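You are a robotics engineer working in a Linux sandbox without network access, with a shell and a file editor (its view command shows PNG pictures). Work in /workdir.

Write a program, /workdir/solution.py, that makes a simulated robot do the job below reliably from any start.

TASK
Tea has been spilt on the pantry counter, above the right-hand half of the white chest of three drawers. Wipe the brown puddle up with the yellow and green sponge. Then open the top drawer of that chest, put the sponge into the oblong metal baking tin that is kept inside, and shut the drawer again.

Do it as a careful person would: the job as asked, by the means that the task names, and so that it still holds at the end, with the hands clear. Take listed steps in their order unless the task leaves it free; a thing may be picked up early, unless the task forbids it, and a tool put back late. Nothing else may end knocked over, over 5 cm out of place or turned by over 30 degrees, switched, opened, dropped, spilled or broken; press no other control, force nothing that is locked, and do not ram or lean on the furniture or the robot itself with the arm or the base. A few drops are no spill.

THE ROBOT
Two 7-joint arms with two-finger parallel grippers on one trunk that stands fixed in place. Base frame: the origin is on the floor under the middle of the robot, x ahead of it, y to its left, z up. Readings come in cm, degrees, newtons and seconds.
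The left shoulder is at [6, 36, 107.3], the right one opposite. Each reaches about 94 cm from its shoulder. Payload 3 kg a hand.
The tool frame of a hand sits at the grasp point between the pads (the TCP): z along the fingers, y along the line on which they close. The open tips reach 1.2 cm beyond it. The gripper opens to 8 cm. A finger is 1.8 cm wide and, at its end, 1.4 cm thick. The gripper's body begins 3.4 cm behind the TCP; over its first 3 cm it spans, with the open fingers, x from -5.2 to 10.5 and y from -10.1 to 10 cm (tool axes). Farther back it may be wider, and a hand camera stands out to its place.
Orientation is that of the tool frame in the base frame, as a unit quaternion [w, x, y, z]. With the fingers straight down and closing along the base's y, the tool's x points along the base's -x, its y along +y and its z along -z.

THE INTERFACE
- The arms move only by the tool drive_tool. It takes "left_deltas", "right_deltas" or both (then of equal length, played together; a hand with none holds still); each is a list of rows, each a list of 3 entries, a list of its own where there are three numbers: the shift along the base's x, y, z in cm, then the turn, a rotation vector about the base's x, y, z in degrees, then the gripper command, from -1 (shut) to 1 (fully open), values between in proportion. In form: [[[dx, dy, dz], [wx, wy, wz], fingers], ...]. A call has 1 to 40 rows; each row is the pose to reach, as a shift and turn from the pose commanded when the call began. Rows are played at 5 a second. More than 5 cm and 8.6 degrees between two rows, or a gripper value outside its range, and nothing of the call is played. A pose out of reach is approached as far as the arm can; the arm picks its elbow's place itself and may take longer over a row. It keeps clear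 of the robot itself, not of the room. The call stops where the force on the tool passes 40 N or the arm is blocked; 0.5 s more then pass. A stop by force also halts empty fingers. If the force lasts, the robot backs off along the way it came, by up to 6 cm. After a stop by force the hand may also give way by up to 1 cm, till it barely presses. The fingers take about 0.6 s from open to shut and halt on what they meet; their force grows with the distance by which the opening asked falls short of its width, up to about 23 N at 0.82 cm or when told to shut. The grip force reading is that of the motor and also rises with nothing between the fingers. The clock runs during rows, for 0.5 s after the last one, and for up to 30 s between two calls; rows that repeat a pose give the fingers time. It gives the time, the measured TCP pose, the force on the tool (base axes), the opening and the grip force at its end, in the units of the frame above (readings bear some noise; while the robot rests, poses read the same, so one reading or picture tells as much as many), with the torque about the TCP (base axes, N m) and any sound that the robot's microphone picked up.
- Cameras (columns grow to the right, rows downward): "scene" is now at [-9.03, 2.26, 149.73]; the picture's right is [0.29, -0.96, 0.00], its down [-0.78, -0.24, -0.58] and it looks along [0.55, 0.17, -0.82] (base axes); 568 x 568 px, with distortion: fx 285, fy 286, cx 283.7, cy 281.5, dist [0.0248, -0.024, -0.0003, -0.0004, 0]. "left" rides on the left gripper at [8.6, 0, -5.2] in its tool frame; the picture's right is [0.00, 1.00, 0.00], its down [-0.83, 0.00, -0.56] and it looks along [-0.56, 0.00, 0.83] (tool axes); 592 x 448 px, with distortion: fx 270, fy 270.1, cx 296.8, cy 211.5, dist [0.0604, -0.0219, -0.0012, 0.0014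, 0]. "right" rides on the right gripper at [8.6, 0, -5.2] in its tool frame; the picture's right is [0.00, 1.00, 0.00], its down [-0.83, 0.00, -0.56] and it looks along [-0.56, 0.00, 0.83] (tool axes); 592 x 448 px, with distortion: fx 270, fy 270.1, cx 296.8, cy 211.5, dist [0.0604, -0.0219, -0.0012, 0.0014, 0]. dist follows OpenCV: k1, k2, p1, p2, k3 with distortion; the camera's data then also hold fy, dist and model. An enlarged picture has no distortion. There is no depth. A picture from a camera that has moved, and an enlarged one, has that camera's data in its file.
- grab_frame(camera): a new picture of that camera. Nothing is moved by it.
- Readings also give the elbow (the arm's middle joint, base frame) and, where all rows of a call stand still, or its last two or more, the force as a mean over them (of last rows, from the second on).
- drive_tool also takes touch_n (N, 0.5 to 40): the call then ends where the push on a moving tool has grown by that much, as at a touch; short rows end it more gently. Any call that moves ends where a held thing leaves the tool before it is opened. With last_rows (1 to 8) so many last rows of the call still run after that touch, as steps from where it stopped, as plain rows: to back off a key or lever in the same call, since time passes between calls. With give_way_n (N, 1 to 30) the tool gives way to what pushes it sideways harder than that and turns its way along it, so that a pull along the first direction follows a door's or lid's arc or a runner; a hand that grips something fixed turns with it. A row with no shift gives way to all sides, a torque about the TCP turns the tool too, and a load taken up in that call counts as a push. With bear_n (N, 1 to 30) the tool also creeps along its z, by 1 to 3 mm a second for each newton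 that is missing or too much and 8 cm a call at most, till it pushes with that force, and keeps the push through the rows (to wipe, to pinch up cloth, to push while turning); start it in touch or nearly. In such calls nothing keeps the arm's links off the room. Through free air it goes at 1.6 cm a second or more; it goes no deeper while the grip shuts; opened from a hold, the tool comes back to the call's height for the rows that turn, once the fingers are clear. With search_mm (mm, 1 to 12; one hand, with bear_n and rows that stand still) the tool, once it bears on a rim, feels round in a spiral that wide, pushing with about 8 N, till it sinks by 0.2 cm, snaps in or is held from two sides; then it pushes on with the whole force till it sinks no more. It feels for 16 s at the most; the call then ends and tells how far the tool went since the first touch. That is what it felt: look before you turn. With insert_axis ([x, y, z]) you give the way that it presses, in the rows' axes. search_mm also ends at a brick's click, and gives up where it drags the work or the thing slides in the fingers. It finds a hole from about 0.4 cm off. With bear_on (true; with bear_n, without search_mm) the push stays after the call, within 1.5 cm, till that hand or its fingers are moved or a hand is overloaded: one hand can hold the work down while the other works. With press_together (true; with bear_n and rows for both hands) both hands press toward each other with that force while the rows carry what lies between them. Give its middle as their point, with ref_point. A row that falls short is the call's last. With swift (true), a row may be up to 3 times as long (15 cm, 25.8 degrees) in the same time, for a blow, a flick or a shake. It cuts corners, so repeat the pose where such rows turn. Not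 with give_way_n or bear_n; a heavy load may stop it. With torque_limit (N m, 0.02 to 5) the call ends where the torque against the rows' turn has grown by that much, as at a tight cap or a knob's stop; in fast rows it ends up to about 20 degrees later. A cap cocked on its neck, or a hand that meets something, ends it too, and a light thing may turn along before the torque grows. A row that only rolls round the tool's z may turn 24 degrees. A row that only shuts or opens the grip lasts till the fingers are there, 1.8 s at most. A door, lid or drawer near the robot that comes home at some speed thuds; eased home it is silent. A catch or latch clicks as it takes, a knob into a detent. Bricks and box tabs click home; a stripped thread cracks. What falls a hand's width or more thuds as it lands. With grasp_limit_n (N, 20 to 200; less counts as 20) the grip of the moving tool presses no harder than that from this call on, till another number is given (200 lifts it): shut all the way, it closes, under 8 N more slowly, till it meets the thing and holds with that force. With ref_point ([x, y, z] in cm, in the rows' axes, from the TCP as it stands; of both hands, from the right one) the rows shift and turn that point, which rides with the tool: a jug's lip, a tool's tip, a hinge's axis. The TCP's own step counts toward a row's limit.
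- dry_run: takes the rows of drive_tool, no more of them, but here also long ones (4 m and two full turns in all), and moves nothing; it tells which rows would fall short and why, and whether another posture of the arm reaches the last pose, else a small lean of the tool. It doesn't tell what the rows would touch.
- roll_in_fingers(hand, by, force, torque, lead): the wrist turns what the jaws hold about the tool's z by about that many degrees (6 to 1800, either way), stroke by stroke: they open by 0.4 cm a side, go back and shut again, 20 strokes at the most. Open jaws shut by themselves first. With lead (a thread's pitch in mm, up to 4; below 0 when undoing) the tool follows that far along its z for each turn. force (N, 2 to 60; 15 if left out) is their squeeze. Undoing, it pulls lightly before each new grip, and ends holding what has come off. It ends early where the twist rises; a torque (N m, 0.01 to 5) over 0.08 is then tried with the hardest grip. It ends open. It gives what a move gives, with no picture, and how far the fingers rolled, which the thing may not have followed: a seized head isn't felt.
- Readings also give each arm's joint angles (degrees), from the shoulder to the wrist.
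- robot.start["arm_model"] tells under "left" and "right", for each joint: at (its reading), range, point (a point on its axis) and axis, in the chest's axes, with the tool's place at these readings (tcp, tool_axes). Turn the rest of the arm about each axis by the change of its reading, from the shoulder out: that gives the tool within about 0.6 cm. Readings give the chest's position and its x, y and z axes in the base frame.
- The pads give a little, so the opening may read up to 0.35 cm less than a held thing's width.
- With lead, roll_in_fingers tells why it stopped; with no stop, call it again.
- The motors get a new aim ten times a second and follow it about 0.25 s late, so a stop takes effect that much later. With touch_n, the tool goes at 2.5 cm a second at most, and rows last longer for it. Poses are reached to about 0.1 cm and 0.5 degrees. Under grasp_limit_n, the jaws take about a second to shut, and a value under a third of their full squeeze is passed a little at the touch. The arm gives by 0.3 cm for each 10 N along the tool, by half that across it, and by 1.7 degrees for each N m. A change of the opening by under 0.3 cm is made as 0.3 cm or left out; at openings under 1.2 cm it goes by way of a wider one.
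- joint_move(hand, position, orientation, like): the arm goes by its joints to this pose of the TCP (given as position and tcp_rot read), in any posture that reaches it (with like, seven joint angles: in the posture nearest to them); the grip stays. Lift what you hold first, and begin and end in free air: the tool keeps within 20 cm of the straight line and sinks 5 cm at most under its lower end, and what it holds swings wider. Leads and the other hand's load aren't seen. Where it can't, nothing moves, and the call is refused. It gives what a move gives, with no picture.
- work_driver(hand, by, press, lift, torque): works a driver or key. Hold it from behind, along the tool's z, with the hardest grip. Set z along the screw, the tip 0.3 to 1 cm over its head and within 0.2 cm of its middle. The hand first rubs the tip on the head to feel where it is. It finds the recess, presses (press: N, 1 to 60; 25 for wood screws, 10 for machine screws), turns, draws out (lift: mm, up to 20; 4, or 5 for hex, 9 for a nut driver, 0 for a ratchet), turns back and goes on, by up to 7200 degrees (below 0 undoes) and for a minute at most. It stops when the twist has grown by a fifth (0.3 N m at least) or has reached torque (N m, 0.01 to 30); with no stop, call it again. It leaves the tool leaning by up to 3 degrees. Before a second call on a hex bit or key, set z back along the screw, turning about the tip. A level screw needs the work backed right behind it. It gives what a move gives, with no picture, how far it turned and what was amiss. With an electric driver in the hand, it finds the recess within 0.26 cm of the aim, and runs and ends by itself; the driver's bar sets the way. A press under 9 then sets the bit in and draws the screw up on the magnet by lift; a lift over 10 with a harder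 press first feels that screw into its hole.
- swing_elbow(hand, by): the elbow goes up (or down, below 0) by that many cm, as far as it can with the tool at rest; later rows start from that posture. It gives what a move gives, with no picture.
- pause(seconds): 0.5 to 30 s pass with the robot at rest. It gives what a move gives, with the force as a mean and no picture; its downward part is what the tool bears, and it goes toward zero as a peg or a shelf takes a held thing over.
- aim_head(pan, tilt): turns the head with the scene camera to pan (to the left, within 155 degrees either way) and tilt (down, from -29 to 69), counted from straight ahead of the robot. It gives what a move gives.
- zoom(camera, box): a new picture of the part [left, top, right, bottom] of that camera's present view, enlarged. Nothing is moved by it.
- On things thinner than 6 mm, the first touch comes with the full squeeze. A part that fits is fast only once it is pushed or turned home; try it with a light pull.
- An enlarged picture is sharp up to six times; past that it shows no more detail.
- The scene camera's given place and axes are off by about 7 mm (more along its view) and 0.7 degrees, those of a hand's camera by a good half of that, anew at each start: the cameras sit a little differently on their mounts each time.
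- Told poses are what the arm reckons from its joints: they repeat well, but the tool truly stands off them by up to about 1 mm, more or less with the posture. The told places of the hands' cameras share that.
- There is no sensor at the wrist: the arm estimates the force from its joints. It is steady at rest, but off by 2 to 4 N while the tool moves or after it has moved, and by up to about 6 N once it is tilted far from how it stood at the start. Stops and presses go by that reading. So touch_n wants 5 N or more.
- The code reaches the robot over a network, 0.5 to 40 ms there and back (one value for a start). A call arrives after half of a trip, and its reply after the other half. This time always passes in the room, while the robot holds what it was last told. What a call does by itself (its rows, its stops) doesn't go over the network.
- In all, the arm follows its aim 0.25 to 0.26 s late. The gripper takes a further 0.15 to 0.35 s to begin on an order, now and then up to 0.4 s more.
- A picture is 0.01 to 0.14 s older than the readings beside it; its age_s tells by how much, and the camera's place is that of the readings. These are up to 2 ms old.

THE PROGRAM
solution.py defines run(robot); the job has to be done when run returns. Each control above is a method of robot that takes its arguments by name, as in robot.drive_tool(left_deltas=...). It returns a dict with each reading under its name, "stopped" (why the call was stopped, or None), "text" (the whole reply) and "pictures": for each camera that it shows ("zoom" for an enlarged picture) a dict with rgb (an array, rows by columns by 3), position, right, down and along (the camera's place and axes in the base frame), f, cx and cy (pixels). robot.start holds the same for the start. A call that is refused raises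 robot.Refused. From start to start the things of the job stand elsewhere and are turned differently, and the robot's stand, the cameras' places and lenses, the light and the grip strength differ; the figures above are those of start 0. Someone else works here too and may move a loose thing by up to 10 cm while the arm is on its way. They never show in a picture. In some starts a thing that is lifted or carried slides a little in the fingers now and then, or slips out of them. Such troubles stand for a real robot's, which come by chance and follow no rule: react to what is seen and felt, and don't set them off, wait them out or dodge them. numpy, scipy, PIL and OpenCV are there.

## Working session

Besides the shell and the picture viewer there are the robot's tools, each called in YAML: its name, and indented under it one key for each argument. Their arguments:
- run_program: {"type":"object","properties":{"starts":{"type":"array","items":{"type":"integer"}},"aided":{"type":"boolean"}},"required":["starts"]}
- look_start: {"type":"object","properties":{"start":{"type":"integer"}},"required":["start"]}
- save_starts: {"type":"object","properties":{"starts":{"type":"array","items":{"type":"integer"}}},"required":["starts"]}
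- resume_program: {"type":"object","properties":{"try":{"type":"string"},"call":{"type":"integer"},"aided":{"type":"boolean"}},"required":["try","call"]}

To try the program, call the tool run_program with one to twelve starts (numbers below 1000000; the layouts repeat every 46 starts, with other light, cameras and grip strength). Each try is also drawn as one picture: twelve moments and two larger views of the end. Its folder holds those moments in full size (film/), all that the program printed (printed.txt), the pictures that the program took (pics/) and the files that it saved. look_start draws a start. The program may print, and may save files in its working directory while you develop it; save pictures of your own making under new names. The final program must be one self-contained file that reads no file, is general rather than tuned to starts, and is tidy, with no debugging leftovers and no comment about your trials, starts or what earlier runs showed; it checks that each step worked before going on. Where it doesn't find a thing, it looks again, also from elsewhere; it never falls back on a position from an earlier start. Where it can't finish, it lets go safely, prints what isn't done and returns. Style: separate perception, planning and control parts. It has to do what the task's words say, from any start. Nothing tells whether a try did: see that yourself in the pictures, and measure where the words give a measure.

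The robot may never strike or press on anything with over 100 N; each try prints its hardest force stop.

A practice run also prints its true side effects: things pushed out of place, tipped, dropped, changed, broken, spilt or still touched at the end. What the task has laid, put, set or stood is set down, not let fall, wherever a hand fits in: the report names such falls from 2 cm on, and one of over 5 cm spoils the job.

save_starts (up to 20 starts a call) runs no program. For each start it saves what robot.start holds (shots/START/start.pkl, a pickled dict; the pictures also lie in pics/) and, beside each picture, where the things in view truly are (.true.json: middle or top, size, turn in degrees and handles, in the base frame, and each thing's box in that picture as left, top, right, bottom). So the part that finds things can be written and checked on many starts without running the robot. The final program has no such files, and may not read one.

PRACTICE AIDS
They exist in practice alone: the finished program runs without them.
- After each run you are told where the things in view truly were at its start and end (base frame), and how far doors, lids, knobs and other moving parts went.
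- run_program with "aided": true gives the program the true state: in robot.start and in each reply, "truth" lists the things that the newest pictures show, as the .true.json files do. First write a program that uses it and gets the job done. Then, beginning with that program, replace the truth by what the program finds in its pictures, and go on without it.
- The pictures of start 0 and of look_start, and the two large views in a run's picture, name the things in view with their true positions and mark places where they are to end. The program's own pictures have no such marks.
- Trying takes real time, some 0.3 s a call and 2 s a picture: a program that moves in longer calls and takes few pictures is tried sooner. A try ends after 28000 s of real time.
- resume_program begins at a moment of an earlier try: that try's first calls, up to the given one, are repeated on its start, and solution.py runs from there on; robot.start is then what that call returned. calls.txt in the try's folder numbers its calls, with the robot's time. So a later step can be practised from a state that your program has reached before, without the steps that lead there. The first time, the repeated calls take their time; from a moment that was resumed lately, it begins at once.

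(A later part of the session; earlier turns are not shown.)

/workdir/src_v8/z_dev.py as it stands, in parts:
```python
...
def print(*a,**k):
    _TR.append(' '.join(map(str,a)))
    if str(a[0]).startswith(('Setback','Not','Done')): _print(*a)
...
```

run_program:
  starts: [34,35,36,37,38,39,40,41,42,43,44,45]

```text
start 34: the program ran to its end; ended at 315 s after 123 calls; force stops 0; side effects: none; picture: runs/042_start34/film.png
truly, at the start (base frame, cm): sponge middle [63.1, -18.1, 89.1]; top pantry drawer middle [70.6, -14.9, 67.0], slid to 0.0 (shut 0.0, open 29.6); loaf pan middle [79.6, -36.8, 64.4], turned 180.0 degrees; rice cooker cook button middle [79.4, -52.2, 100.0], slid to -0.0 (shut 0.0, open 0.3); kettle lid middle [83.0, -29.1, 109.0], turned to -0.0 degrees (shut 0.0, open 82.0); toaster cancel button middle [57.1, -67.8, 91.3], slid to -0.0 (shut 0.0, open 0.2); black tea box middle [70.4, 8.5, 90.3], turned -175.0 degrees; toaster browning dial middle [51.4, -69.7, 91.3], turned to 100.0 degrees (shut 0.0, open 250.0); kettle middle [80.2, -29.0, 98.9], turned 180.0 degrees; chai tea box middle [70.4, 18.0, 90.3], turned 179.0 degrees; rice cooker stop button middle [85.4, -51.5, 100.0], slid to -0.0 (shut 0.0, open 0.3); rice cooker lid middle [84.0, -64.9, 112.5], turned to -0.0 degrees (shut 0.0, open 88.0); toaster lever middle [58.3, -78.7, 100.1], slid to -0.0 (shut 0.0, open 7.6); wooden tray middle [75.7, 6.5, 90.4], turned -180.0 degrees; rice pot middle [84.0, -65.0, 101.4], turned -173.0 degrees; kettle switch middle [77.8, -19.3, 91.3], turned to 0.0 degrees (shut 0.0, open 14.0)
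truly, at the end (base frame, cm): sponge middle [79.6, -33.2, 63.4]; top pantry drawer middle [70.6, -14.9, 67.0], slid to 0.0 (shut 0.0, open 29.6); loaf pan middle [79.6, -36.8, 64.4], turned 180.0 degrees; microwave door middle [25.5, -73.8, 98.7], turned to 0.0 degrees (shut 0.0, open 95.0); toaster browning dial middle [51.4, -69.7, 91.3], turned to 100.0 degrees (shut 0.0, open 250.0); toaster cancel button middle [57.1, -67.8, 91.3], slid to -0.0 (shut 0.0, open 0.2); microwave timer dial middle [4.4, -71.9, 101.2], turned to 0.0 degrees (shut 0.0, open 180.0); dutch oven middle [22.6, -88.5, 116.1], turned -180.0 degrees
truly, parts that move: top pantry drawer slides from 0 (shut) to 296 (open) mm: 0 at the start, 0 to 295.6 on the way, 0 at the end; rice cooker cook button slides from 0 (shut) to 3 (open) mm: -0 at the start, -0 to -0 on the way, -0 at the end; kettle lid turns from 0 (shut) to 82 (open) degrees: -0 at the start, -0 to -0 on the way, -0 at the end; toaster cancel button slides from 0 (shut) to 2 (open) mm: -0 at the start, -0 to -0 on the way, -0 at the end; toaster browning dial turns from 0 (shut) to 250 (open) degrees: 100 at the start, 100 to 100 on the way, 100 at the end; rice cooker stop button slides from 0 (shut) to 3 (open) mm: -0 at the start, -0 to -0 on the way, -0 at the end; rice cooker lid turns from 0 (shut) to 88 (open) degrees: -0 at the start, -0 to -0 on the way, -0 at the end; toaster lever slides from 0 (shut) to 76 (open) mm: -0 at the start, -0 to -0 on the way, -0 at the end
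Done.

start 35: the program ran to its end; ended at 314 s after 127 calls; force stops 0; side effects: none; picture: runs/042_start35/film.png
truly, at the start (base frame, cm): sponge middle [56.4, -26.1, 89.1]; top pantry drawer middle [65.6, -19.9, 67.0], slid to 0.0 (shut 0.0, open 29.6); loaf pan middle [74.6, -41.8, 64.4], turned 180.0 degrees; black tea box middle [65.4, 3.5, 90.3], turned -175.0 degrees; chai tea box middle [65.4, 13.0, 90.3], turned 179.0 degrees; wooden tray middle [70.7, 1.5, 90.4], turned -180.0 degrees; toaster cancel button middle [52.1, -72.8, 91.3], slid to -0.0 (shut 0.0, open 0.2); toaster browning dial middle [46.4, -74.7, 91.3], turned to 100.0 degrees (shut 0.0, open 250.0); lemon tea box middle [76.2, 3.5, 90.3], turned -178.0 degrees; rice cooker cook button middle [74.4, -57.2, 100.0], slid to -0.0 (shut 0.0, open 0.3); mint tea box middle [76.2, 13.0, 90.3], turned 176.0 degrees; toaster lever middle [53.3, -83.7, 100.1], slid to -0.0 (shut 0.0, open 7.6); kettle switch middle [72.8, -24.3, 91.3], turned to 0.0 degrees (shut 0.0, open 14.0); kettle lid middle [78.0, -34.1, 109.0], turned to -0.0 degrees (shut 0.0, open 82.0); microwave door middle [20.5, -78.8, 98.7], turned to 0.0 degrees (shut 0.0, open 95.0); rice cooker stop button middle [80.4, -56.5, 100.0], slid to -0.0 (shut 0.0, open 0.3)
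truly, at the end (base frame, cm): sponge middle [74.5, -38.1, 63.4]; top pantry drawer middle [65.6, -19.9, 67.0], slid to 0.0 (shut 0.0, open 29.6); loaf pan middle [74.5, -41.8, 64.4], turned 180.0 degrees; microwave door middle [20.5, -78.8, 98.7], turned to 0.0 degrees (shut 0.0, open 95.0); toaster browning dial middle [46.4, -74.7, 91.3], turned to 100.0 degrees (shut 0.0, open 250.0); toaster cancel button middle [52.1, -72.8, 91.3], slid to -0.0 (shut 0.0, open 0.2)
truly, parts that move: top pantry drawer slides from 0 (shut) to 296 (open) mm: 0 at the start, 0 to 296 on the way, 0 at the end; toaster cancel button slides from 0 (shut) to 2 (open) mm: -0 at the start, -0 to -0 on the way, -0 at the end; toaster browning dial turns from 0 (shut) to 250 (open) degrees: 100 at the start, 100 to 100 on the way, 100 at the end; rice cooker cook button slides from 0 (shut) to 3 (open) mm: -0 at the start, -0 to -0 on the way, -0 at the end; toaster lever slides from 0 (shut) to 76 (open) mm: -0 at the start, -0 to -0 on the way, -0 at the end; kettle switch turns from 0 (shut) to 14 (open) degrees: 0 at the start, 0 to 0 on the way, 0 at the end; kettle lid turns from 0 (shut) to 82 (open) degrees: -0 at the start, -0 to -0 on the way, -0 at the end; microwave door turns from 0 (shut) to 95 (open) degrees: 0 at the start, 0 to 0 on the way, 0 at the end
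Done.

start 36: the program ran to its end; ended at 308 s after 127 calls; force stops 0; side effects: none; picture: runs/042_start36/film.png
truly, at the start (base frame, cm): sponge middle [57.0, -24.9, 89.1]; top pantry drawer middle [65.6, -19.9, 67.0], slid to 0.0 (shut 0.0, open 29.6); loaf pan middle [74.6, -41.8, 64.4], turned 180.0 degrees; black tea box middle [65.4, 3.5, 90.3], turned -175.0 degrees; chai tea box middle [65.4, 13.0, 90.3], turned 179.0 degrees; wooden tray middle [70.7, 1.5, 90.4], turned -180.0 degrees; rice cooker cook button middle [74.4, -57.2, 100.0], slid to -0.0 (shut 0.0, open 0.3); lemon tea box middle [76.2, 3.5, 90.3], turned -178.0 degrees; kettle lid middle [78.0, -34.1, 109.0], turned to -0.0 degrees (shut 0.0, open 82.0); mint tea box middle [76.2, 13.0, 90.3], turned 176.0 degrees; toaster cancel button middle [52.1, -72.8, 91.3], slid to -0.0 (shut 0.0, open 0.2); kettle middle [75.2, -34.0, 98.9], turned 180.0 degrees; toaster browning dial middle [46.4, -74.7, 91.3], turned to 100.0 degrees (shut 0.0, open 250.0); rice cooker stop button middle [80.4, -56.5, 100.0], slid to -0.0 (shut 0.0, open 0.3); kettle switch middle [72.8, -24.3, 91.3], turned to 0.0 degrees (shut 0.0, open 14.0); rice cooker lid middle [79.0, -69.9, 112.5], turned to -0.0 degrees (shut 0.0, open 88.0)
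truly, at the end (base frame, cm): sponge middle [74.4, -41.2, 63.4]; top pantry drawer middle [65.6, -19.9, 67.0], slid to 0.0 (shut 0.0, open 29.6); loaf pan middle [74.6, -41.8, 64.4], turned 180.0 degrees; microwave door middle [20.5, -78.8, 98.7], turned to 0.0 degrees (shut 0.0, open 95.0); toaster browning dial middle [46.4, -74.7, 91.3], turned to 100.0 degrees (shut 0.0, open 250.0); toaster cancel button middle [52.1, -72.8, 91.3], slid to -0.0 (shut 0.0, open 0.2)
truly, parts that move: top pantry drawer slides from 0 (shut) to 296 (open) mm: 0 at the start, 0 to 295.5 on the way, 0 at the end; rice cooker cook button slides from 0 (shut) to 3 (open) mm: -0 at the start, -0 to -0 on the way, -0 at the end; kettle lid turns from 0 (shut) to 82 (open) degrees: -0 at the start, -0 to -0 on the way, -0 at the end; toaster cancel button slides from 0 (shut) to 2 (open) mm: -0 at the start, -0 to -0 on the way, -0 at the end; toaster browning dial turns from 0 (shut) to 250 (open) degrees: 100 at the start, 100 to 100 on the way, 100 at the end; rice cooker stop button slides from 0 (shut) to 3 (open) mm: -0 at the start, -0 to -0 on the way, -0 at the end; kettle switch turns from 0 (shut) to 14 (open) degrees: 0 at the start, 0 to 0 on the way, 0 at the end; rice cooker lid turns from 0 (shut) to 88 (open) degrees: -0 at the start, -0 to -0 on the way, -0 at the end
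Done.

start 37: the program ran to its end; ended at 285 s after 108 calls; force stops 0; side effects: none; picture: runs/042_start37/film.png
truly, at the start (base frame, cm): sponge middle [58.5, -56.2, 89.1]; top pantry drawer middle [65.6, -49.9, 67.0], slid to 0.0 (shut 0.0, open 29.6); loaf pan middle [74.6, -71.8, 64.4], turned 180.0 degrees; kettle switch middle [72.8, -54.3, 91.3], turned to 0.0 degrees (shut 0.0, open 14.0); black tea box middle [65.4, -26.5, 90.3], turned -175.0 degrees; chai tea box middle [65.4, -17.0, 90.3], turned 179.0 degrees; kettle lid middle [78.0, -64.1, 109.0], turned to -0.0 degrees (shut 0.0, open 82.0); kettle middle [75.2, -64.0, 98.9], turned 180.0 degrees; wooden tray middle [70.7, -28.5, 90.4], turned -180.0 degrees
truly, at the end (base frame, cm): sponge middle [74.5, -68.3, 63.4]; top pantry drawer middle [65.6, -49.9, 67.0], slid to 0.0 (shut 0.0, open 29.6); loaf pan middle [74.6, -71.8, 64.4], turned 180.0 degrees
truly, parts that move: top pantry drawer slides from 0 (shut) to 296 (open) mm: 0 at the start, 0 to 289.9 on the way, 0 at the end; kettle switch turns from 0 (shut) to 14 (open) degrees: 0 at the start, 0 to 0 on the way, 0 at the end; kettle lid turns from 0 (shut) to 82 (open) degrees: -0 at the start, -0 to -0 on the way, -0 at the end; rice cooker cook button slides from 0 (shut) to 3 (open) mm: -0 at the start, -0 to -0 on the way, -0 at the end; toaster browning dial turns from 0 (shut) to 250 (open) degrees: 100 at the start, 100 to 100 on the way, 100 at the end; rice cooker stop button slides from 0 (shut) to 3 (open) mm: -0 at the start, -0 to -0 on the way, -0 at the end; middle pantry drawer slides from 0 (shut) to 296 (open) mm: 0 at the start, 0 to 0 on the way, 0 at the end; baking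 cupboard door turns from 0 (shut) to 105 (open) degrees: 0 at the start, 0 to 0 on the way, 0 at the end
Done.

start 38: the program ran to its end; ended at 270 s after 105 calls; force stops 0; side effects: none; picture: runs/042_start38/film.png
truly, at the start (base frame, cm): sponge middle [66.0, 13.7, 89.1]; top pantry drawer middle [71.0, 21.7, 67.0], slid to 0.0 (shut 0.0, open 29.6); loaf pan middle [92.9, 12.6, 64.4], turned -135.0 degrees; black tea box middle [54.4, 38.1, 90.3], turned -130.0 degrees; wooden tray middle [59.5, 40.5, 90.4], turned -135.0 degrees; lemon tea box middle [62.0, 45.8, 90.3], turned -133.0 degrees; chai tea box middle [47.7, 44.8, 90.3], turned -136.0 degrees; mint tea box middle [55.3, 52.5, 90.3], turned -139.0 degrees; kettle switch middle [79.3, 23.6, 91.3], turned to 0.0 degrees (shut 0.0, open 14.0); kettle plug middle [88.4, 44.6, 103.0], turned -45.0 degrees; kettle lid middle [89.8, 20.5, 109.0], turned to -0.0 degrees (shut 0.0, open 82.0); kettle middle [87.8, 18.5, 98.9], turned -135.0 degrees; kettle cord middle [91.4, 31.2, 89.7]; kettle base middle [90.0, 20.7, 88.6], turned -135.0 degrees
truly, at the end (base frame, cm): sponge middle [90.1, 15.2, 63.4]; top pantry drawer middle [71.0, 21.7, 67.0], slid to 0.0 (shut 0.0, open 29.6); loaf pan middle [92.9, 12.6, 64.4], turned -135.0 degrees; chai tea box middle [47.7, 44.8, 90.3], turned -136.0 degrees; black tea box middle [54.4, 38.1, 90.3], turned -130.0 degrees; mint tea box middle [55.3, 52.5, 90.3], turned -139.0 degrees; wooden tray middle [59.5, 40.5, 90.4], turned -135.0 degrees; lemon tea box middle [62.0, 45.8, 90.3], turned -133.0 degrees; microwave stop button middle [66.4, -64.6, 94.9], slid to -0.0 (shut 0.0, open 0.3)
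truly, parts that move: top pantry drawer slides from 0 (shut) to 296 (open) mm: 0 at the start, 0 to 271.6 on the way, 0 at the end; kettle switch turns from 0 (shut) to 14 (open) degrees: 0 at the start, 0 to 0 on the way, 0 at the end; kettle lid turns from 0 (shut) to 82 (open) degrees: -0 at the start, -0 to -0 on the way, -0 at the end; microwave door turns from 0 (shut) to 95 (open) degrees: 0 at the start, 0 to 0 on the way, 0 at the end; microwave stop button slides from 0 (shut) to 3 (open) mm: -0 at the start, -0 to -0 on the way, -0 at the end; rice cooker cook button slides from 0 (shut) to 3 (open) mm: -0 at the start, -0 to -0 on the way, -0 at the end; toaster cancel button slides from 0 (shut) to 2 (open) mm: -0 at the start, -0 to -0 on the way, -0 at the end; toaster browning dial turns from 0 (shut) to 250 (open) degrees: 100 at the start, 100 to 100 on the way, 100 at the end
Done.

start 39: the program ran to its end; ended at 470 s after 161 calls; force stops 0; side effects: spare sponge was dropped, not set down; sponge was let fall 31 cm into its place; picture: runs/042_start39/film.png
truly, at the start (base frame, cm): sponge middle [63.1, 22.3, 89.1]; top pantry drawer middle [67.5, 32.3, 67.0], slid to 0.0 (shut 0.0, open 29.6); loaf pan middle [89.4, 23.1, 64.4], turned -135.0 degrees; black tea box middle [50.8, 48.7, 90.3], turned -130.0 degrees; wooden tray middle [56.0, 51.1, 90.4], turned -135.0 degrees; chai tea box middle [44.1, 55.4, 90.3], turned -136.0 degrees; lemon tea box middle [58.5, 56.4, 90.3], turned -133.0 degrees; mint tea box middle [51.8, 63.1, 90.3], turned -139.0 degrees; kettle switch middle [75.7, 34.2, 91.3], turned to 0.0 degrees (shut 0.0, open 14.0); kettle lid middle [86.3, 31.0, 109.0], turned to -0.0 degrees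 (shut 0.0, open 82.0); kettle middle [84.3, 29.1, 98.9], turned -135.0 degrees; kettle plug middle [84.9, 55.2, 103.0], turned -45.0 degrees; rice cooker cook button middle [100.1, 12.2, 100.0], slid to -0.0 (shut 0.0, open 0.3)
truly, at the end (base frame, cm): sponge middle [80.0, 16.1, 63.0]; top pantry drawer middle [67.5, 32.3, 67.0], slid to -0.0 (shut 0.0, open 29.6); loaf pan middle [89.4, 23.1, 64.4], turned -135.0 degrees; chai tea box middle [44.1, 55.4, 90.3], turned -136.0 degrees; black tea box middle [50.8, 48.7, 90.3], turned -130.0 degrees; microwave timer dial middle [61.0, -54.8, 101.2], turned to 0.0 degrees (shut 0.0, open 180.0); microwave start button middle [60.3, -56.6, 94.9], slid to -0.0 (shut 0.0, open 0.3); wooden tray middle [56.0, 51.1, 90.4], turned -135.0 degrees; mint tea box middle [51.8, 63.1, 90.3], turned -139.0 degrees; microwave stop button middle [62.9, -54.0, 94.9], slid to -0.0 (shut 0.0, open 0.3); lemon tea box middle [58.5, 56.4, 90.3], turned -133.0 degrees; slotted wooden block middle [52.8, -72.7, 97.5], turned -139.0 degrees
truly, parts that move: top pantry drawer slides from 0 (shut) to 296 (open) mm: 0 at the start, 0 to 228.9 on the way, -0 at the end; kettle switch turns from 0 (shut) to 14 (open) degrees: 0 at the start, 0 to 0 on the way, 0 at the end; kettle lid turns from 0 (shut) to 82 (open) degrees: -0 at the start, -0 to -0 on the way, -0 at the end; rice cooker cook button slides from 0 (shut) to 3 (open) mm: -0 at the start, -0 to -0 on the way, -0 at the end; microwave door turns from 0 (shut) to 95 (open) degrees: 0 at the start, 0 to 0 on the way, 0 at the end; microwave stop button slides from 0 (shut) to 3 (open) mm: -0 at the start, -0 to -0 on the way, -0 at the end; microwave start button slides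 from 0 (shut) to 3 (open) mm: -0 at the start, -0 to -0 on the way, -0 at the end; toaster cancel button slides from 0 (shut) to 2 (open) mm: -0 at the start, -0 to -0 on the way, -0 at the end
Setback: the sponge is no longer in the fingers.
Setback: neither arm has room for the next move.
Setback: the sponge is no longer in the fingers.
Setback: neither arm has room for the next move.
Setback: the sponge is no longer in the fingers.
Not done: put the sponge into the tin (several tries came to nothing).

start 40: the program ran to its end; ended at 306 s after 116 calls; force stops 0; side effects: none; picture: runs/042_start40/film.png
truly, at the start (base frame, cm): sponge middle [64.9, 24.5, 89.1]; top pantry drawer middle [67.5, 32.3, 67.0], slid to 0.0 (shut 0.0, open 29.6); loaf pan middle [89.4, 23.1, 64.4], turned -135.0 degrees; black tea box middle [50.8, 48.7, 90.3], turned -130.0 degrees; chai tea box middle [44.1, 55.4, 90.3], turned -136.0 degrees; wooden tray middle [56.0, 51.1, 90.4], turned -135.0 degrees; lemon tea box middle [58.5, 56.4, 90.3], turned -133.0 degrees; mint tea box middle [51.8, 63.1, 90.3], turned -139.0 degrees; kettle switch middle [75.7, 34.2, 91.3], turned to 0.0 degrees (shut 0.0, open 14.0)
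truly, at the end (base frame, cm): sponge middle [86.6, 25.7, 63.4]; top pantry drawer middle [67.5, 32.3, 67.0], slid to 0.0 (shut 0.0, open 29.6); loaf pan middle [89.4, 23.1, 64.4], turned -135.0 degrees; chai tea box middle [44.1, 55.4, 90.3], turned -136.0 degrees; black tea box middle [50.8, 48.7, 90.3], turned -130.0 degrees; microwave timer dial middle [61.0, -54.8, 101.2], turned to 0.0 degrees (shut 0.0, open 180.0); wooden tray middle [56.0, 51.1, 90.4], turned -135.0 degrees; microwave start button middle [60.3, -56.6, 94.9], slid to -0.0 (shut 0.0, open 0.3); mint tea box middle [51.8, 63.1, 90.3], turned -139.0 degrees; microwave stop button middle [62.9, -54.0, 94.9], slid to -0.0 (shut 0.0, open 0.3); lemon tea box middle [58.5, 56.4, 90.3], turned -133.0 degrees; slotted wooden block middle [52.8, -72.7, 97.5], turned -139.0 degrees
truly, parts that move: top pantry drawer slides from 0 (shut) to 296 (open) mm: 0 at the start, 0 to 227.5 on the way, 0 at the end; kettle switch turns from 0 (shut) to 14 (open) degrees: 0 at the start, 0 to 0 on the way, 0 at the end; microwave timer dial turns from 0 (shut) to 180 (open) degrees: 0 at the start, 0 to 0 on the way, 0 at the end; microwave stop button slides from 0 (shut) to 3 (open) mm: -0 at the start, -0 to -0 on the way, -0 at the end; microwave start button slides from 0 (shut) to 3 (open) mm: -0 at the start, -0 to -0 on the way, -0 at the end; microwave door turns from 0 (shut) to 95 (open) degrees: 0 at the start, 0 to 0 on the way, 0 at the end; kettle lid turns from 0 (shut) to 82 (open) degrees: -0 at the start, -0 to -0 on the way, -0 at the end; rice cooker cook button slides from 0 (shut) to 3 (open) mm: -0 at the start, -0 to -0 on the way, -0 at the end
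Done.

start 41: the program ran to its end; ended at 308 s after 118 calls; force stops 0; side effects: none; picture: runs/042_start41/film.png
truly, at the start (base frame, cm): sponge middle [65.1, 21.6, 89.1]; top pantry drawer middle [67.5, 32.3, 67.0], slid to 0.0 (shut 0.0, open 29.6); loaf pan middle [89.4, 23.1, 64.4], turned -135.0 degrees; black tea box middle [50.8, 48.7, 90.3], turned -130.0 degrees; chai tea box middle [44.1, 55.4, 90.3], turned -136.0 degrees; wooden tray middle [56.0, 51.1, 90.4], turned -135.0 degrees; lemon tea box middle [58.5, 56.4, 90.3], turned -133.0 degrees; mint tea box middle [51.8, 63.1, 90.3], turned -139.0 degrees; kettle switch middle [75.7, 34.2, 91.3], turned to 0.0 degrees (shut 0.0, open 14.0); microwave door middle [77.3, -41.2, 98.7], turned to 0.0 degrees (shut 0.0, open 95.0)
truly, at the end (base frame, cm): sponge middle [87.2, 25.6, 63.4]; top pantry drawer middle [67.5, 32.3, 67.0], slid to 0.0 (shut 0.0, open 29.6); loaf pan middle [89.4, 23.1, 64.4], turned -135.0 degrees; chai tea box middle [44.1, 55.4, 90.3], turned -136.0 degrees; black tea box middle [50.8, 48.7, 90.3], turned -130.0 degrees; microwave timer dial middle [61.0, -54.8, 101.2], turned to 0.0 degrees (shut 0.0, open 180.0); wooden tray middle [56.0, 51.1, 90.4], turned -135.0 degrees; microwave start button middle [60.3, -56.6, 94.9], slid to -0.0 (shut 0.0, open 0.3); mint tea box middle [51.8, 63.1, 90.3], turned -139.0 degrees; microwave stop button middle [62.9, -54.0, 94.9], slid to -0.0 (shut 0.0, open 0.3); lemon tea box middle [58.5, 56.4, 90.3], turned -133.0 degrees; slotted wooden block middle [52.8, -72.7, 97.5], turned -139.0 degrees
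truly, parts that move: top pantry drawer slides from 0 (shut) to 296 (open) mm: 0 at the start, 0 to 223 on the way, 0 at the end; kettle switch turns from 0 (shut) to 14 (open) degrees: 0 at the start, 0 to 0 on the way, 0 at the end; microwave door turns from 0 (shut) to 95 (open) degrees: 0 at the start, 0 to 0 on the way, 0 at the end; kettle lid turns from 0 (shut) to 82 (open) degrees: -0 at the start, -0 to -0 on the way, -0 at the end; rice cooker cook button slides from 0 (shut) to 3 (open) mm: -0 at the start, -0 to -0 on the way, -0 at the end; toaster cancel button slides from 0 (shut) to 2 (open) mm: -0 at the start, -0 to -0 on the way, -0 at the end; rice cooker stop button slides from 0 (shut) to 3 (open) mm: -0 at the start, -0 to -0 on the way, -0 at the end; toaster browning dial turns from 0 (shut) to 250 (open) degrees: 100 at the start, 100 to 100 on the way, 100 at the end
Done.

start 42: the program ran to its end; ended at 301 s after 115 calls; force stops 0; side effects: none; picture: runs/042_start42/film.png
truly, at the start (base frame, cm): sponge middle [64.6, 22.0, 89.1]; top pantry drawer middle [67.5, 32.3, 67.0], slid to 0.0 (shut 0.0, open 29.6); loaf pan middle [89.4, 23.1, 64.4], turned -135.0 degrees; black tea box middle [50.8, 48.7, 90.3], turned -130.0 degrees; chai tea box middle [44.1, 55.4, 90.3], turned -136.0 degrees; wooden tray middle [56.0, 51.1, 90.4], turned -135.0 degrees; lemon tea box middle [58.5, 56.4, 90.3], turned -133.0 degrees; mint tea box middle [51.8, 63.1, 90.3], turned -139.0 degrees; kettle switch middle [75.7, 34.2, 91.3], turned to 0.0 degrees (shut 0.0, open 14.0)
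truly, at the end (base frame, cm): sponge middle [86.9, 25.6, 63.4]; top pantry drawer middle [67.5, 32.3, 67.0], slid to 0.0 (shut 0.0, open 29.6); loaf pan middle [89.4, 23.1, 64.4], turned -135.0 degrees; chai tea box middle [44.1, 55.4, 90.3], turned -136.0 degrees; black tea box middle [50.8, 48.7, 90.3], turned -130.0 degrees; microwave timer dial middle [61.0, -54.8, 101.2], turned to 0.0 degrees (shut 0.0, open 180.0); wooden tray middle [56.0, 51.1, 90.4], turned -135.0 degrees; microwave start button middle [60.3, -56.6, 94.9], slid to -0.0 (shut 0.0, open 0.3); mint tea box middle [51.8, 63.1, 90.3], turned -139.0 degrees; microwave stop button middle [62.9, -54.0, 94.9], slid to -0.0 (shut 0.0, open 0.3); lemon tea box middle [58.5, 56.4, 90.3], turned -133.0 degrees; slotted wooden block middle [52.8, -72.7, 97.5], turned -139.0 degrees
truly, parts that move: top pantry drawer slides from 0 (shut) to 296 (open) mm: 0 at the start, 0 to 223.4 on the way, 0 at the end; kettle switch turns from 0 (shut) to 14 (open) degrees: 0 at the start, 0 to 0 on the way, 0 at the end; microwave timer dial turns from 0 (shut) to 180 (open) degrees: 0 at the start, 0 to 0 on the way, 0 at the end; microwave door turns from 0 (shut) to 95 (open) degrees: 0 at the start, 0 to 0 on the way, 0 at the end; microwave stop button slides from 0 (shut) to 3 (open) mm: -0 at the start, -0 to -0 on the way, -0 at the end; microwave start button slides from 0 (shut) to 3 (open) mm: -0 at the start, -0 to -0 on the way, -0 at the end; kettle lid turns from 0 (shut) to 82 (open) degrees: -0 at the start, -0 to -0 on the way, -0 at the end; rice cooker cook button slides from 0 (shut) to 3 (open) mm: -0 at the start, -0 to -0 on the way, -0 at the end
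Done.

start 43: the program ran to its end; ended at 341 s after 128 calls; force stops 0; side effects: none; picture: runs/042_start43/film.png
truly, at the start (base frame, cm): sponge middle [68.2, 18.2, 89.1]; top pantry drawer middle [71.0, 28.8, 67.0], slid to 0.0 (shut 0.0, open 29.6); loaf pan middle [99.0, 19.0, 64.4], turned -47.0 degrees; black tea box middle [54.4, 45.2, 90.3], turned -130.0 degrees; wooden tray middle [59.5, 47.5, 90.4], turned -135.0 degrees; chai tea box middle [47.6, 51.9, 90.3], turned -136.0 degrees; lemon tea box middle [62.0, 52.8, 90.3], turned -133.0 degrees; mint tea box middle [55.3, 59.5, 90.3], turned -139.0 degrees; kettle switch middle [79.3, 30.7, 91.3], turned to 0.0 degrees (shut 0.0, open 14.0); kettle lid middle [89.8, 27.5, 109.0], turned to -0.0 degrees (shut 0.0, open 82.0); kettle plug middle [88.4, 51.6, 103.0], turned -45.0 degrees; kettle middle [87.8, 25.6, 98.9], turned -135.0 degrees; toaster cancel button middle [98.9, -18.2, 91.3], slid to -0.0 (shut 0.0, open 0.2); toaster browning dial middle [96.3, -23.5, 91.3], turned to 100.0 degrees (shut 0.0, open 250.0); rice cooker cook button middle [103.7, 8.6, 100.0], slid to -0.0 (shut 0.0, open 0.3); kettle cord middle [91.4, 38.2, 89.7]
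truly, at the end (base frame, cm): sponge middle [91.7, 15.9, 63.4]; top pantry drawer middle [71.0, 28.8, 67.0], slid to 0.0 (shut 0.0, open 29.6); loaf pan middle [95.2, 18.6, 64.4], turned -51.0 degrees; chai tea box middle [47.6, 51.9, 90.3], turned -136.0 degrees; black tea box middle [54.4, 45.2, 90.3], turned -130.0 degrees; microwave timer dial middle [64.6, -58.3, 101.2], turned to 0.0 degrees (shut 0.0, open 180.0); wooden tray middle [59.5, 47.5, 90.4], turned -135.0 degrees; mint tea box middle [55.3, 59.5, 90.3], turned -139.0 degrees; lemon tea box middle [62.0, 52.8, 90.3], turned -133.0 degrees; microwave start button middle [63.8, -60.1, 94.9], slid to -0.0 (shut 0.0, open 0.3); microwave stop button middle [66.4, -57.5, 94.9], slid to -0.0 (shut 0.0, open 0.3)
truly, parts that move: top pantry drawer slides from 0 (shut) to 296 (open) mm: 0 at the start, 0 to 274.5 on the way, 0 at the end; kettle switch turns from 0 (shut) to 14 (open) degrees: 0 at the start, 0 to 0 on the way, 0 at the end; kettle lid turns from 0 (shut) to 82 (open) degrees: -0 at the start, -0 to -0 on the way, -0 at the end; toaster cancel button slides from 0 (shut) to 2 (open) mm: -0 at the start, -0 to -0 on the way, -0 at the end; toaster browning dial turns from 0 (shut) to 250 (open) degrees: 100 at the start, 100 to 100 on the way, 100 at the end; rice cooker cook button slides from 0 (shut) to 3 (open) mm: -0 at the start, -0 to -0 on the way, -0 at the end; microwave door turns from 0 (shut) to 95 (open) degrees: 0 at the start, 0 to 0 on the way, 0 at the end; microwave stop button slides from 0 (shut) to 3 (open) mm: -0 at the start, -0 to -0 on the way, -0 at the end
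Done.

start 44: the program ran to its end; ended at 298 s after 113 calls; force stops 0; side effects: none; picture: runs/042_start44/film.png
truly, at the start (base frame, cm): sponge middle [66.3, 23.0, 89.1]; top pantry drawer middle [67.5, 32.3, 67.0], slid to 0.0 (shut 0.0, open 29.6); loaf pan middle [89.4, 23.1, 64.4], turned -135.0 degrees; black tea box middle [50.8, 48.7, 90.3], turned -130.0 degrees; chai tea box middle [44.1, 55.4, 90.3], turned -136.0 degrees; wooden tray middle [56.0, 51.1, 90.4], turned -135.0 degrees; lemon tea box middle [58.5, 56.4, 90.3], turned -133.0 degrees; kettle lid middle [86.3, 31.0, 109.0], turned to -0.0 degrees (shut 0.0, open 82.0); mint tea box middle [51.8, 63.1, 90.3], turned -139.0 degrees; kettle middle [84.3, 29.1, 98.9], turned -135.0 degrees
truly, at the end (base frame, cm): sponge middle [89.0, 23.0, 63.4]; top pantry drawer middle [67.5, 32.3, 67.0], slid to 0.0 (shut 0.0, open 29.6); loaf pan middle [89.4, 23.1, 64.4], turned -135.0 degrees; chai tea box middle [44.1, 55.4, 90.3], turned -136.0 degrees; black tea box middle [50.8, 48.7, 90.3], turned -130.0 degrees; microwave timer dial middle [61.0, -54.8, 101.2], turned to 0.0 degrees (shut 0.0, open 180.0); wooden tray middle [56.0, 51.1, 90.4], turned -135.0 degrees; microwave start button middle [60.3, -56.6, 94.9], slid to -0.0 (shut 0.0, open 0.3); mint tea box middle [51.8, 63.1, 90.3], turned -139.0 degrees; microwave stop button middle [62.9, -54.0, 94.9], slid to -0.0 (shut 0.0, open 0.3); lemon tea box middle [58.5, 56.4, 90.3], turned -133.0 degrees; slotted wooden block middle [52.8, -72.7, 97.5], turned -139.0 degrees
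truly, parts that move: top pantry drawer slides from 0 (shut) to 296 (open) mm: 0 at the start, 0 to 226.6 on the way, 0 at the end; kettle lid turns from 0 (shut) to 82 (open) degrees: -0 at the start, -0 to -0 on the way, -0 at the end; microwave door turns from 0 (shut) to 95 (open) degrees: 0 at the start, 0 to 0 on the way, 0 at the end; microwave stop button slides from 0 (shut) to 3 (open) mm: -0 at the start, -0 to -0 on the way, -0 at the end; microwave start button slides from 0 (shut) to 3 (open) mm: -0 at the start, -0 to -0 on the way, -0 at the end; kettle switch turns from 0 (shut) to 14 (open) degrees: 0 at the start, 0 to 0 on the way, 0 at the end; rice cooker cook button slides from 0 (shut) to 3 (open) mm: -0 at the start, -0 to -0 on the way, -0 at the end; toaster cancel button slides from 0 (shut) to 2 (open) mm: -0 at the start, -0 to -0 on the way, -0 at the end
Done.

start 45: the program ran to its end; ended at 386 s after 138 calls; force stops 0; side effects: none; picture: runs/042_start45/film.png
truly, at the start (base frame, cm): sponge middle [71.3, 20.0, 89.1]; top pantry drawer middle [74.5, 25.2, 67.0], slid to 0.0 (shut 0.0, open 29.6); loaf pan middle [102.5, 14.8, 64.4], turned 130.0 degrees; chai tea box middle [51.2, 48.4, 90.3], turned -136.0 degrees; black tea box middle [57.9, 41.6, 90.3], turned -130.0 degrees; wooden tray middle [63.1, 44.0, 90.4], turned -135.0 degrees; mint tea box middle [58.8, 56.0, 90.3], turned -139.0 degrees; lemon tea box middle [65.5, 49.3, 90.3], turned -133.0 degrees; kettle switch middle [82.8, 27.2, 91.3], turned to 0.0 degrees (shut 0.0, open 14.0)
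truly, at the end (base frame, cm): sponge middle [95.4, 12.4, 63.4]; top pantry drawer middle [74.5, 25.2, 67.0], slid to 0.0 (shut 0.0, open 29.6); loaf pan middle [98.8, 14.7, 64.4], turned 125.0 degrees; chai tea box middle [51.2, 48.4, 90.3], turned -136.0 degrees; black tea box middle [57.9, 41.6, 90.3], turned -130.0 degrees; wooden tray middle [63.1, 44.0, 90.4], turned -135.0 degrees; mint tea box middle [58.8, 56.0, 90.3], turned -139.0 degrees; lemon tea box middle [65.5, 49.3, 90.3], turned -133.0 degrees; microwave timer dial middle [68.1, -61.9, 101.2], turned to 0.0 degrees (shut 0.0, open 180.0)
truly, parts that move: top pantry drawer slides from 0 (shut) to 296 (open) mm: 0 at the start, 0 to 290.6 on the way, 0 at the end; kettle switch turns from 0 (shut) to 14 (open) degrees: 0 at the start, 0 to 0 on the way, 0 at the end; microwave stop button slides from 0 (shut) to 3 (open) mm: -0 at the start, -0 to -0 on the way, -0 at the end; microwave door turns from 0 (shut) to 95 (open) degrees: 0 at the start, 0 to 0 on the way, 0 at the end; toaster browning dial turns from 0 (shut) to 250 (open) degrees: 100 at the start, 100 to 100 on the way, 100 at the end; kettle lid turns from 0 (shut) to 82 (open) degrees: -0 at the start, -0 to -0 on the way, -0 at the end; rice cooker cook button slides from 0 (shut) to 3 (open) mm: -0 at the start, -0 to -0 on the way, -0 at the end; toaster cancel button slides from 0 (shut) to 2 (open) mm: -0 at the start, -0 to -0 on the way, -0 at the end
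Done.
```

```bash
cd /workdir && cp solution.py final_042.py; ls runs/042_start39 runs/042_start39/pics | grep -v json | tr '\n' ' '; sed -n 60,165p runs/042_start39/calls.txt | cut -c1-170
```

```text
runs/042_start39: calls.txt film film.png pics printed.txt solution.py  runs/042_start39/pics: 000_left.png 000_right.png 000_scene.png 001_scene.png 012_right.png 013_right.png 014_right.png 022_left.png 025_left.png 050_left.png 072_left.png 073_left.png 076_left.png 081_left.png 083_left.png 089_left.png 092_left.png 096_left.png 100_left.png 104_left.png 107_left.png 110_left.png 114_left.png 132_left.png 135_left.png 139_left.png 143_left.png 147_left.png 150_left.png 153_left.png 157_left.png 186_right.png 60 160.8 s grab_frame
61 192.1 s joint_move
62 193.4 s joint_move
63 194.9 s drive_tool
64 194.9 s grab_frame
65 198.7 s drive_tool
66 198.7 s grab_frame
67 200.7 s drive_tool
68 202.4 s drive_tool
69 204.5 s joint_move
70 206.8 s drive_tool
71 206.8 s grab_frame
72 208.7 s joint_move
73 210.2 s drive_tool
74 210.3 s grab_frame
75 211.9 s joint_move
76 213.4 s drive_tool
77 213.5 s grab_frame
78 215.0 s joint_move
79 216.3 s joint_move
80 217.8 s drive_tool
81 217.8 s grab_frame
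82 249.3 s joint_move
83 250.9 s drive_tool
84 250.9 s grab_frame
85 252.9 s joint_move
86 254.4 s drive_tool
87 254.4 s grab_frame
88 256.1 s joint_move
89 257.6 s drive_tool
90 257.6 s grab_frame
91 259.1 s joint_move
92 260.5 s joint_move
93 262.1 s drive_tool
94 262.1 s grab_frame
95 293.8 s joint_move
96 295.3 s joint_move
97 296.9 s joint_move
98 298.4 s joint_move
99 300.2 s joint_move
100 302.4 s drive_tool
101 306.1 s drive_tool
102 308.1 s drive_tool
103 309.8 s drive_tool
104 312.8 s joint_move
105 314.3 s joint_move
106 315.9 s joint_move
107 317.4 s joint_move
108 319.2 s joint_move
109 321.2 s drive_tool
110 321.2 s grab_frame
111 323.2 s joint_move
112 324.7 s drive_tool
113 324.7 s grab_frame
114 326.4 s joint_move
115 327.9 s drive_tool
116 327.9 s grab_frame
117 329.4 s joint_move
118 330.7 s joint_move
119 332.2 s drive_tool
120 332.2 s grab_frame
121 363.7 s joint_move
122 365.2 s drive_tool
123 365.3 s grab_frame
124 367.3 s joint_move
125 368.8 s drive_tool
126 368.8 s grab_frame
127 370.4 s joint_move
128 371.9 s drive_tool
129 372.0 s grab_frame
130 373.4 s joint_move
131 374.8 s joint_move
132 376.3 s drive_tool
133 376.3 s grab_frame
134 407.6 s joint_move
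135 408.8 s joint_move
136 410.3 s joint_move
137 411.8 s joint_move
138 413.4 s joint_move
139 414.9 s drive_tool
140 418.6 s drive_tool
141 420.5 s drive_tool
142 422.2 s drive_tool
143 426.9 s joint_move
144 429.0 s joint_move
145 430.4 s joint_move
146 431.9 s drive_tool
147 434.1 s drive_tool
148 444.6 s drive_tool
149 448.5 s drive_tool
150 449.6 s drive_tool
151 453.6 s joint_move
152 455.2 s joint_move
153 456.7 s joint_move
154 458.2 s joint_move
155 459.7 s joint_move
156 462.2 s joint_move
157 464.0 s joint_move
158 466.3 s drive_tool
159 466.3 s grab_frame
160 468.2 s joint_move
161 470.2 s joint_move
```

View /workdir/runs/042_start39/film.png

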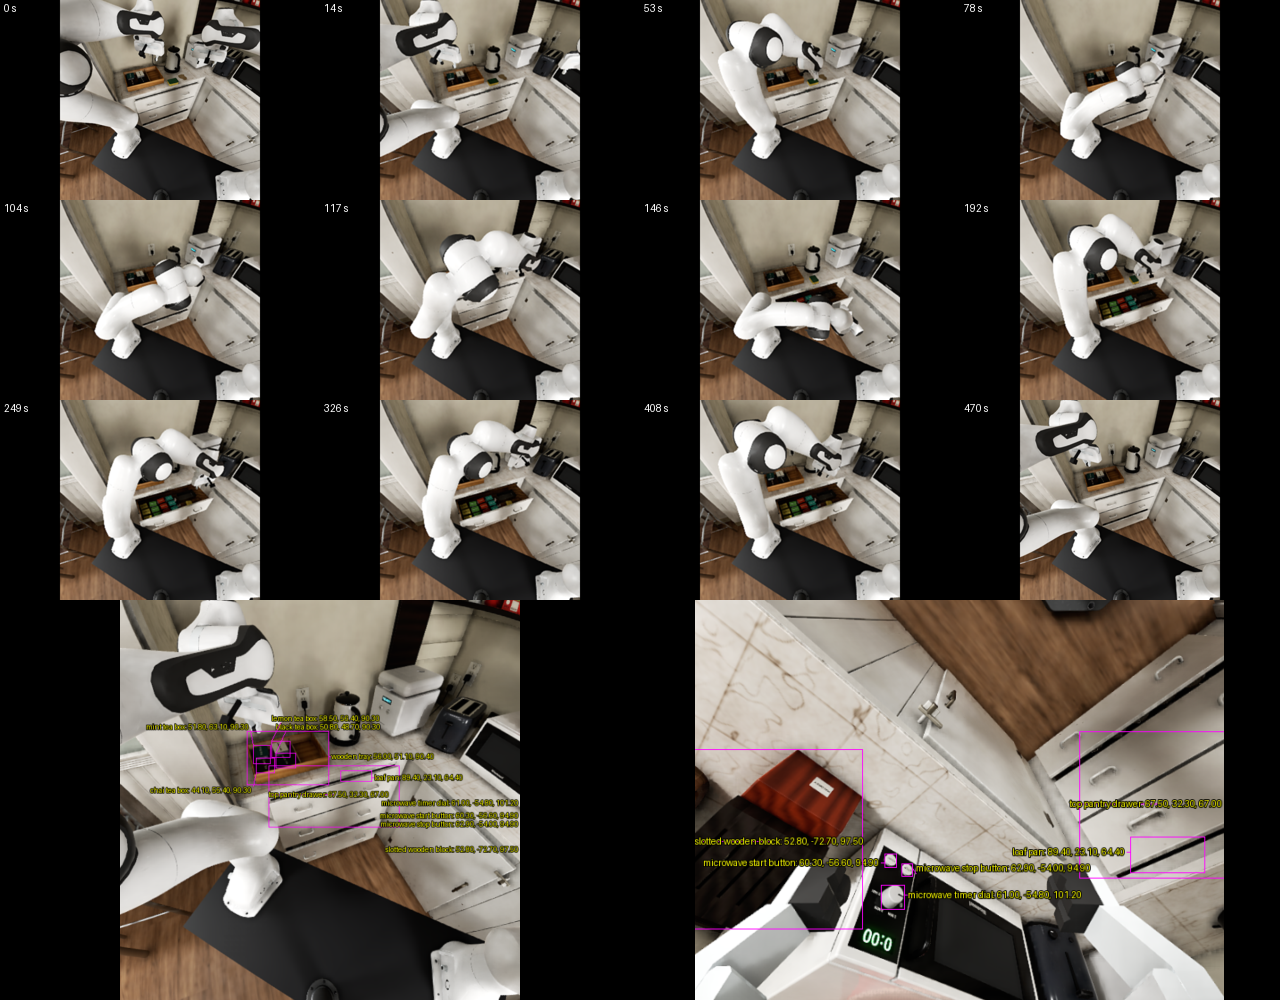

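```bash
cd /workdir && cat > pm.py <<'E'
import sys,cv2,numpy as np,glob
d=sys.argv[1]; ims=[]
for n in sys.argv[2:]:
    f=glob.glob(f'runs/{d}/pics/{n}_*.png')[0]; a=cv2.resize(cv2.imread(f),(355,269)); cv2.putText(a,n,(5,20),0,0.7,(0,0,255),2); ims.append(a)
while len(ims)%4: ims.append(ims[0]*0)
cv2.imwrite('v/a.png',np.vstack([np.hstack(ims[i:i+4]) for i in range(0,len(ims),4)]))
E
python3 pm.py 042_start39 076 081 083 089 092 096 100 104 114 143 147 157
```

```text
(no output)
```

View /workdir/v/a.png

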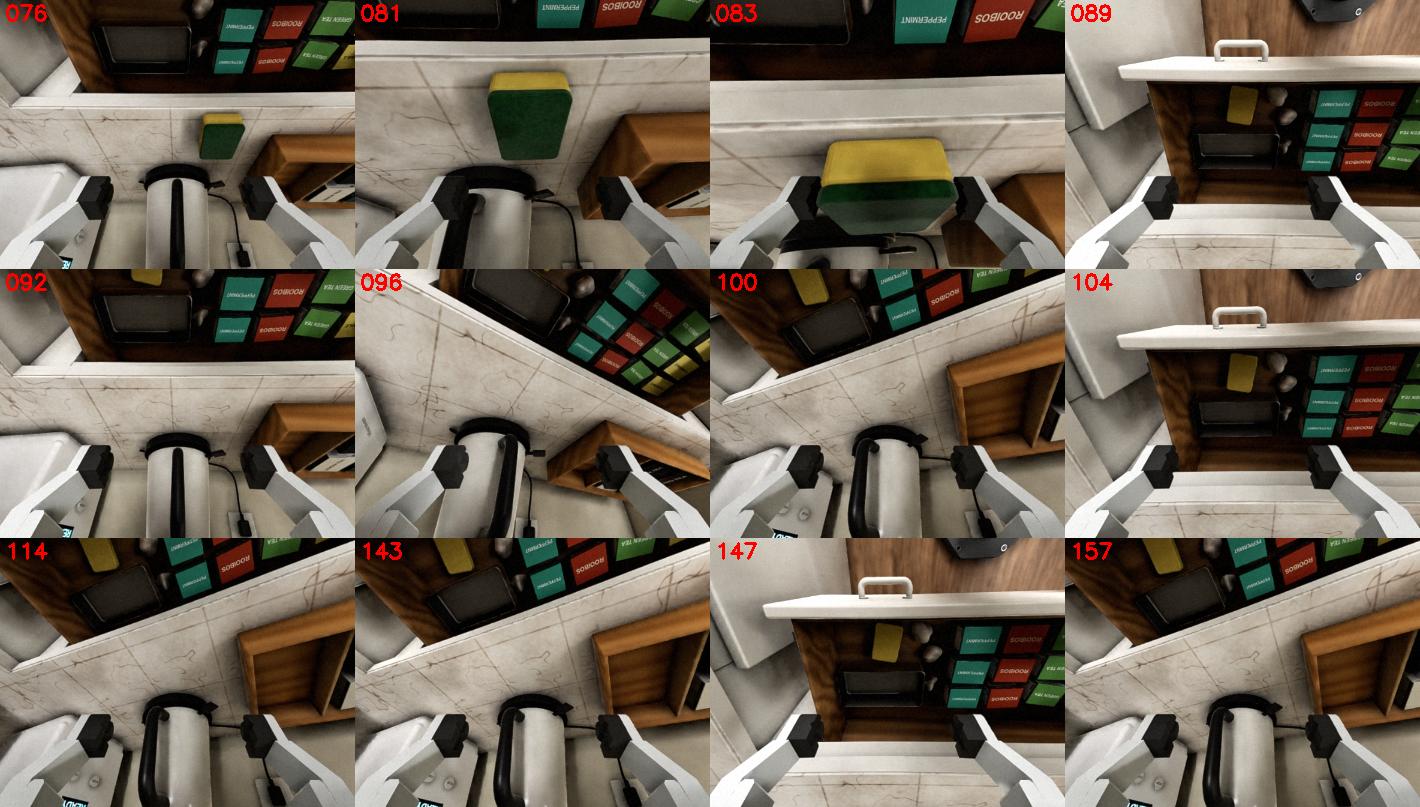

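```bash
cd /workdir && cat > solution.py <<'E'
import numpy as np
def run(robot):
    S=robot.start
    print(S['text'][:200])
    def show(tag,S): print(tag,S['left_gripper_width'],S['left_gripper_force'],S['stopped'])
    g=lambda w:w/4-1
    w=6.2*.74
    show('shut',robot.drive_tool(left_deltas=[[[0,0,0],[0,0,0],g(w)]]*5))
    show('lift',robot.drive_tool(left_deltas=[[[0,0,k],[0,0,0],g(w)] for k in (1,2,3)]))
    robot.grab_frame(camera='left')
    for i in range(4): show('pause',robot.pause(seconds=0.5))
    for w in 4.2,3.8,3.4,3.0,2.5,2.0:
        show(w,robot.drive_tool(left_deltas=[[[0,0,0],[0,0,0],g(w)]]*5))
    show('down',robot.drive_tool(left_deltas=[[[0,0,-k],[0,0,0],g(w)] for k in (1,2,3)]))
    show('open',robot.drive_tool(left_deltas=[[[0,0,0],[0,0,0],1]]*8+[[[0,0,k],[0,0,0],1] for k in (1,3,6)]))
    for w in 4.6,4.2,3.8,3.4,3.0,2.5,2.0:
        show(('empty',w),robot.drive_tool(left_deltas=[[[0,0,0],[0,0,0],g(w)]]*5))
    raise SystemExit
E
grep -h -o -E " w[0-9.]+/[-0-9.]+" runs/04[01]_*/trace.txt runs/037*/trace.txt | python3 -c "
import sys,collections,numpy as np
D=collections.defaultdict(list)
for l in sys.stdin:
    w,f=map(float,l.strip()[1:].split('/')); D[w].append(f)
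for w in sorted(D): print(w,len(D[w]),np.percentile(D[w],[0,5,50,95,100]).round(1))
"
```

```text
0.0 222 [15.4 17.2 26.6 34.4 35.1]
0.9 3 [0.  0.  0.1 0.1 0.1]
1.0 3 [0.  0.  0.1 0.1 0.1]
1.1 105 [22.2 23.1 35.8 44.5 45.6]
1.2 4 [0.  0.  0.1 0.2 0.2]
1.3 28 [0.  0.  0.1 0.8 1.1]
1.4 3 [0.  0.1 1.1 2.2 2.3]
1.7 12 [0.  0.  0.  0.1 0.2]
1.8 23 [0.  0.  0.  0.1 0.1]
2.1 4 [0.  0.  0.1 0.1 0.1]
2.2 198 [0.  0.  0.1 0.2 0.2]
2.3 8 [0.  0.  0.  0.2 0.2]
3.0 7 [ 9.3  9.3  9.5 10.  10. ]
3.1 5 [10.3 10.4 10.9 11.5 11.5]
3.2 112 [ 7.4  7.7  8.8 10.1 10.6]
3.3 245 [ 6.8  7.7  9.2 10.3 11.2]
3.4 54 [ 7.3  7.7  9.2 10.3 10.6]
3.5 5 [8.2 8.2 8.7 9.2 9.3]
4.5 12 [5.3 5.4 5.8 6.1 6.1]
4.6 7 [4.6 4.6 4.8 5.4 5.5]
4.7 148 [3.6 4.2 4.9 5.8 6.1]
4.8 62 [3.7 3.9 5.  5.8 6.1]
5.2 1 [3.8 3.8 3.8 3.8 3.8]
5.3 1 [3.8 3.8 3.8 3.8 3.8]
5.4 9 [2.4 2.5 3.6 4.2 4.3]
5.5 22 [2.6 2.8 3.4 3.9 4.4]
5.6 2 [2.2 2.2 2.6 3.  3. ]
5.7 2 [1.8 1.9 2.4 3.  3.1]
5.8 18 [0.  1.3 2.2 3.  3.3]
5.9 15 [1.6 1.7 2.5 3.1 3.2]
6.0 1 [1.8 1.8 1.8 1.8 1.8]
6.2 34 [0.1 0.7 1.2 1.7 1.8]
6.5 1 [0.1 0.1 0.1 0.1 0.1]
6.6 33 [0.  0.  0.1 0.1 0.2]
6.7 1 [0.1 0.1 0.1 0.1 0.1]
6.9 2 [0.1 0.1 0.2 0.2 0.2]
7.0 89 [0.  0.  0.1 0.2 0.2]
7.1 3 [0.  0.  0.  0.1 0.1]
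7.4 2 [0.  0.  0.1 0.2 0.2]
7.6 14 [0.  0.  0.1 0.2 0.2]
7.7 4 [0.  0.  0.1 0.1 0.1]
7.9 7 [0.  0.  0.  0.1 0.1]
8.0 753 [0.  0.  0.1 0.2 0.2]
```

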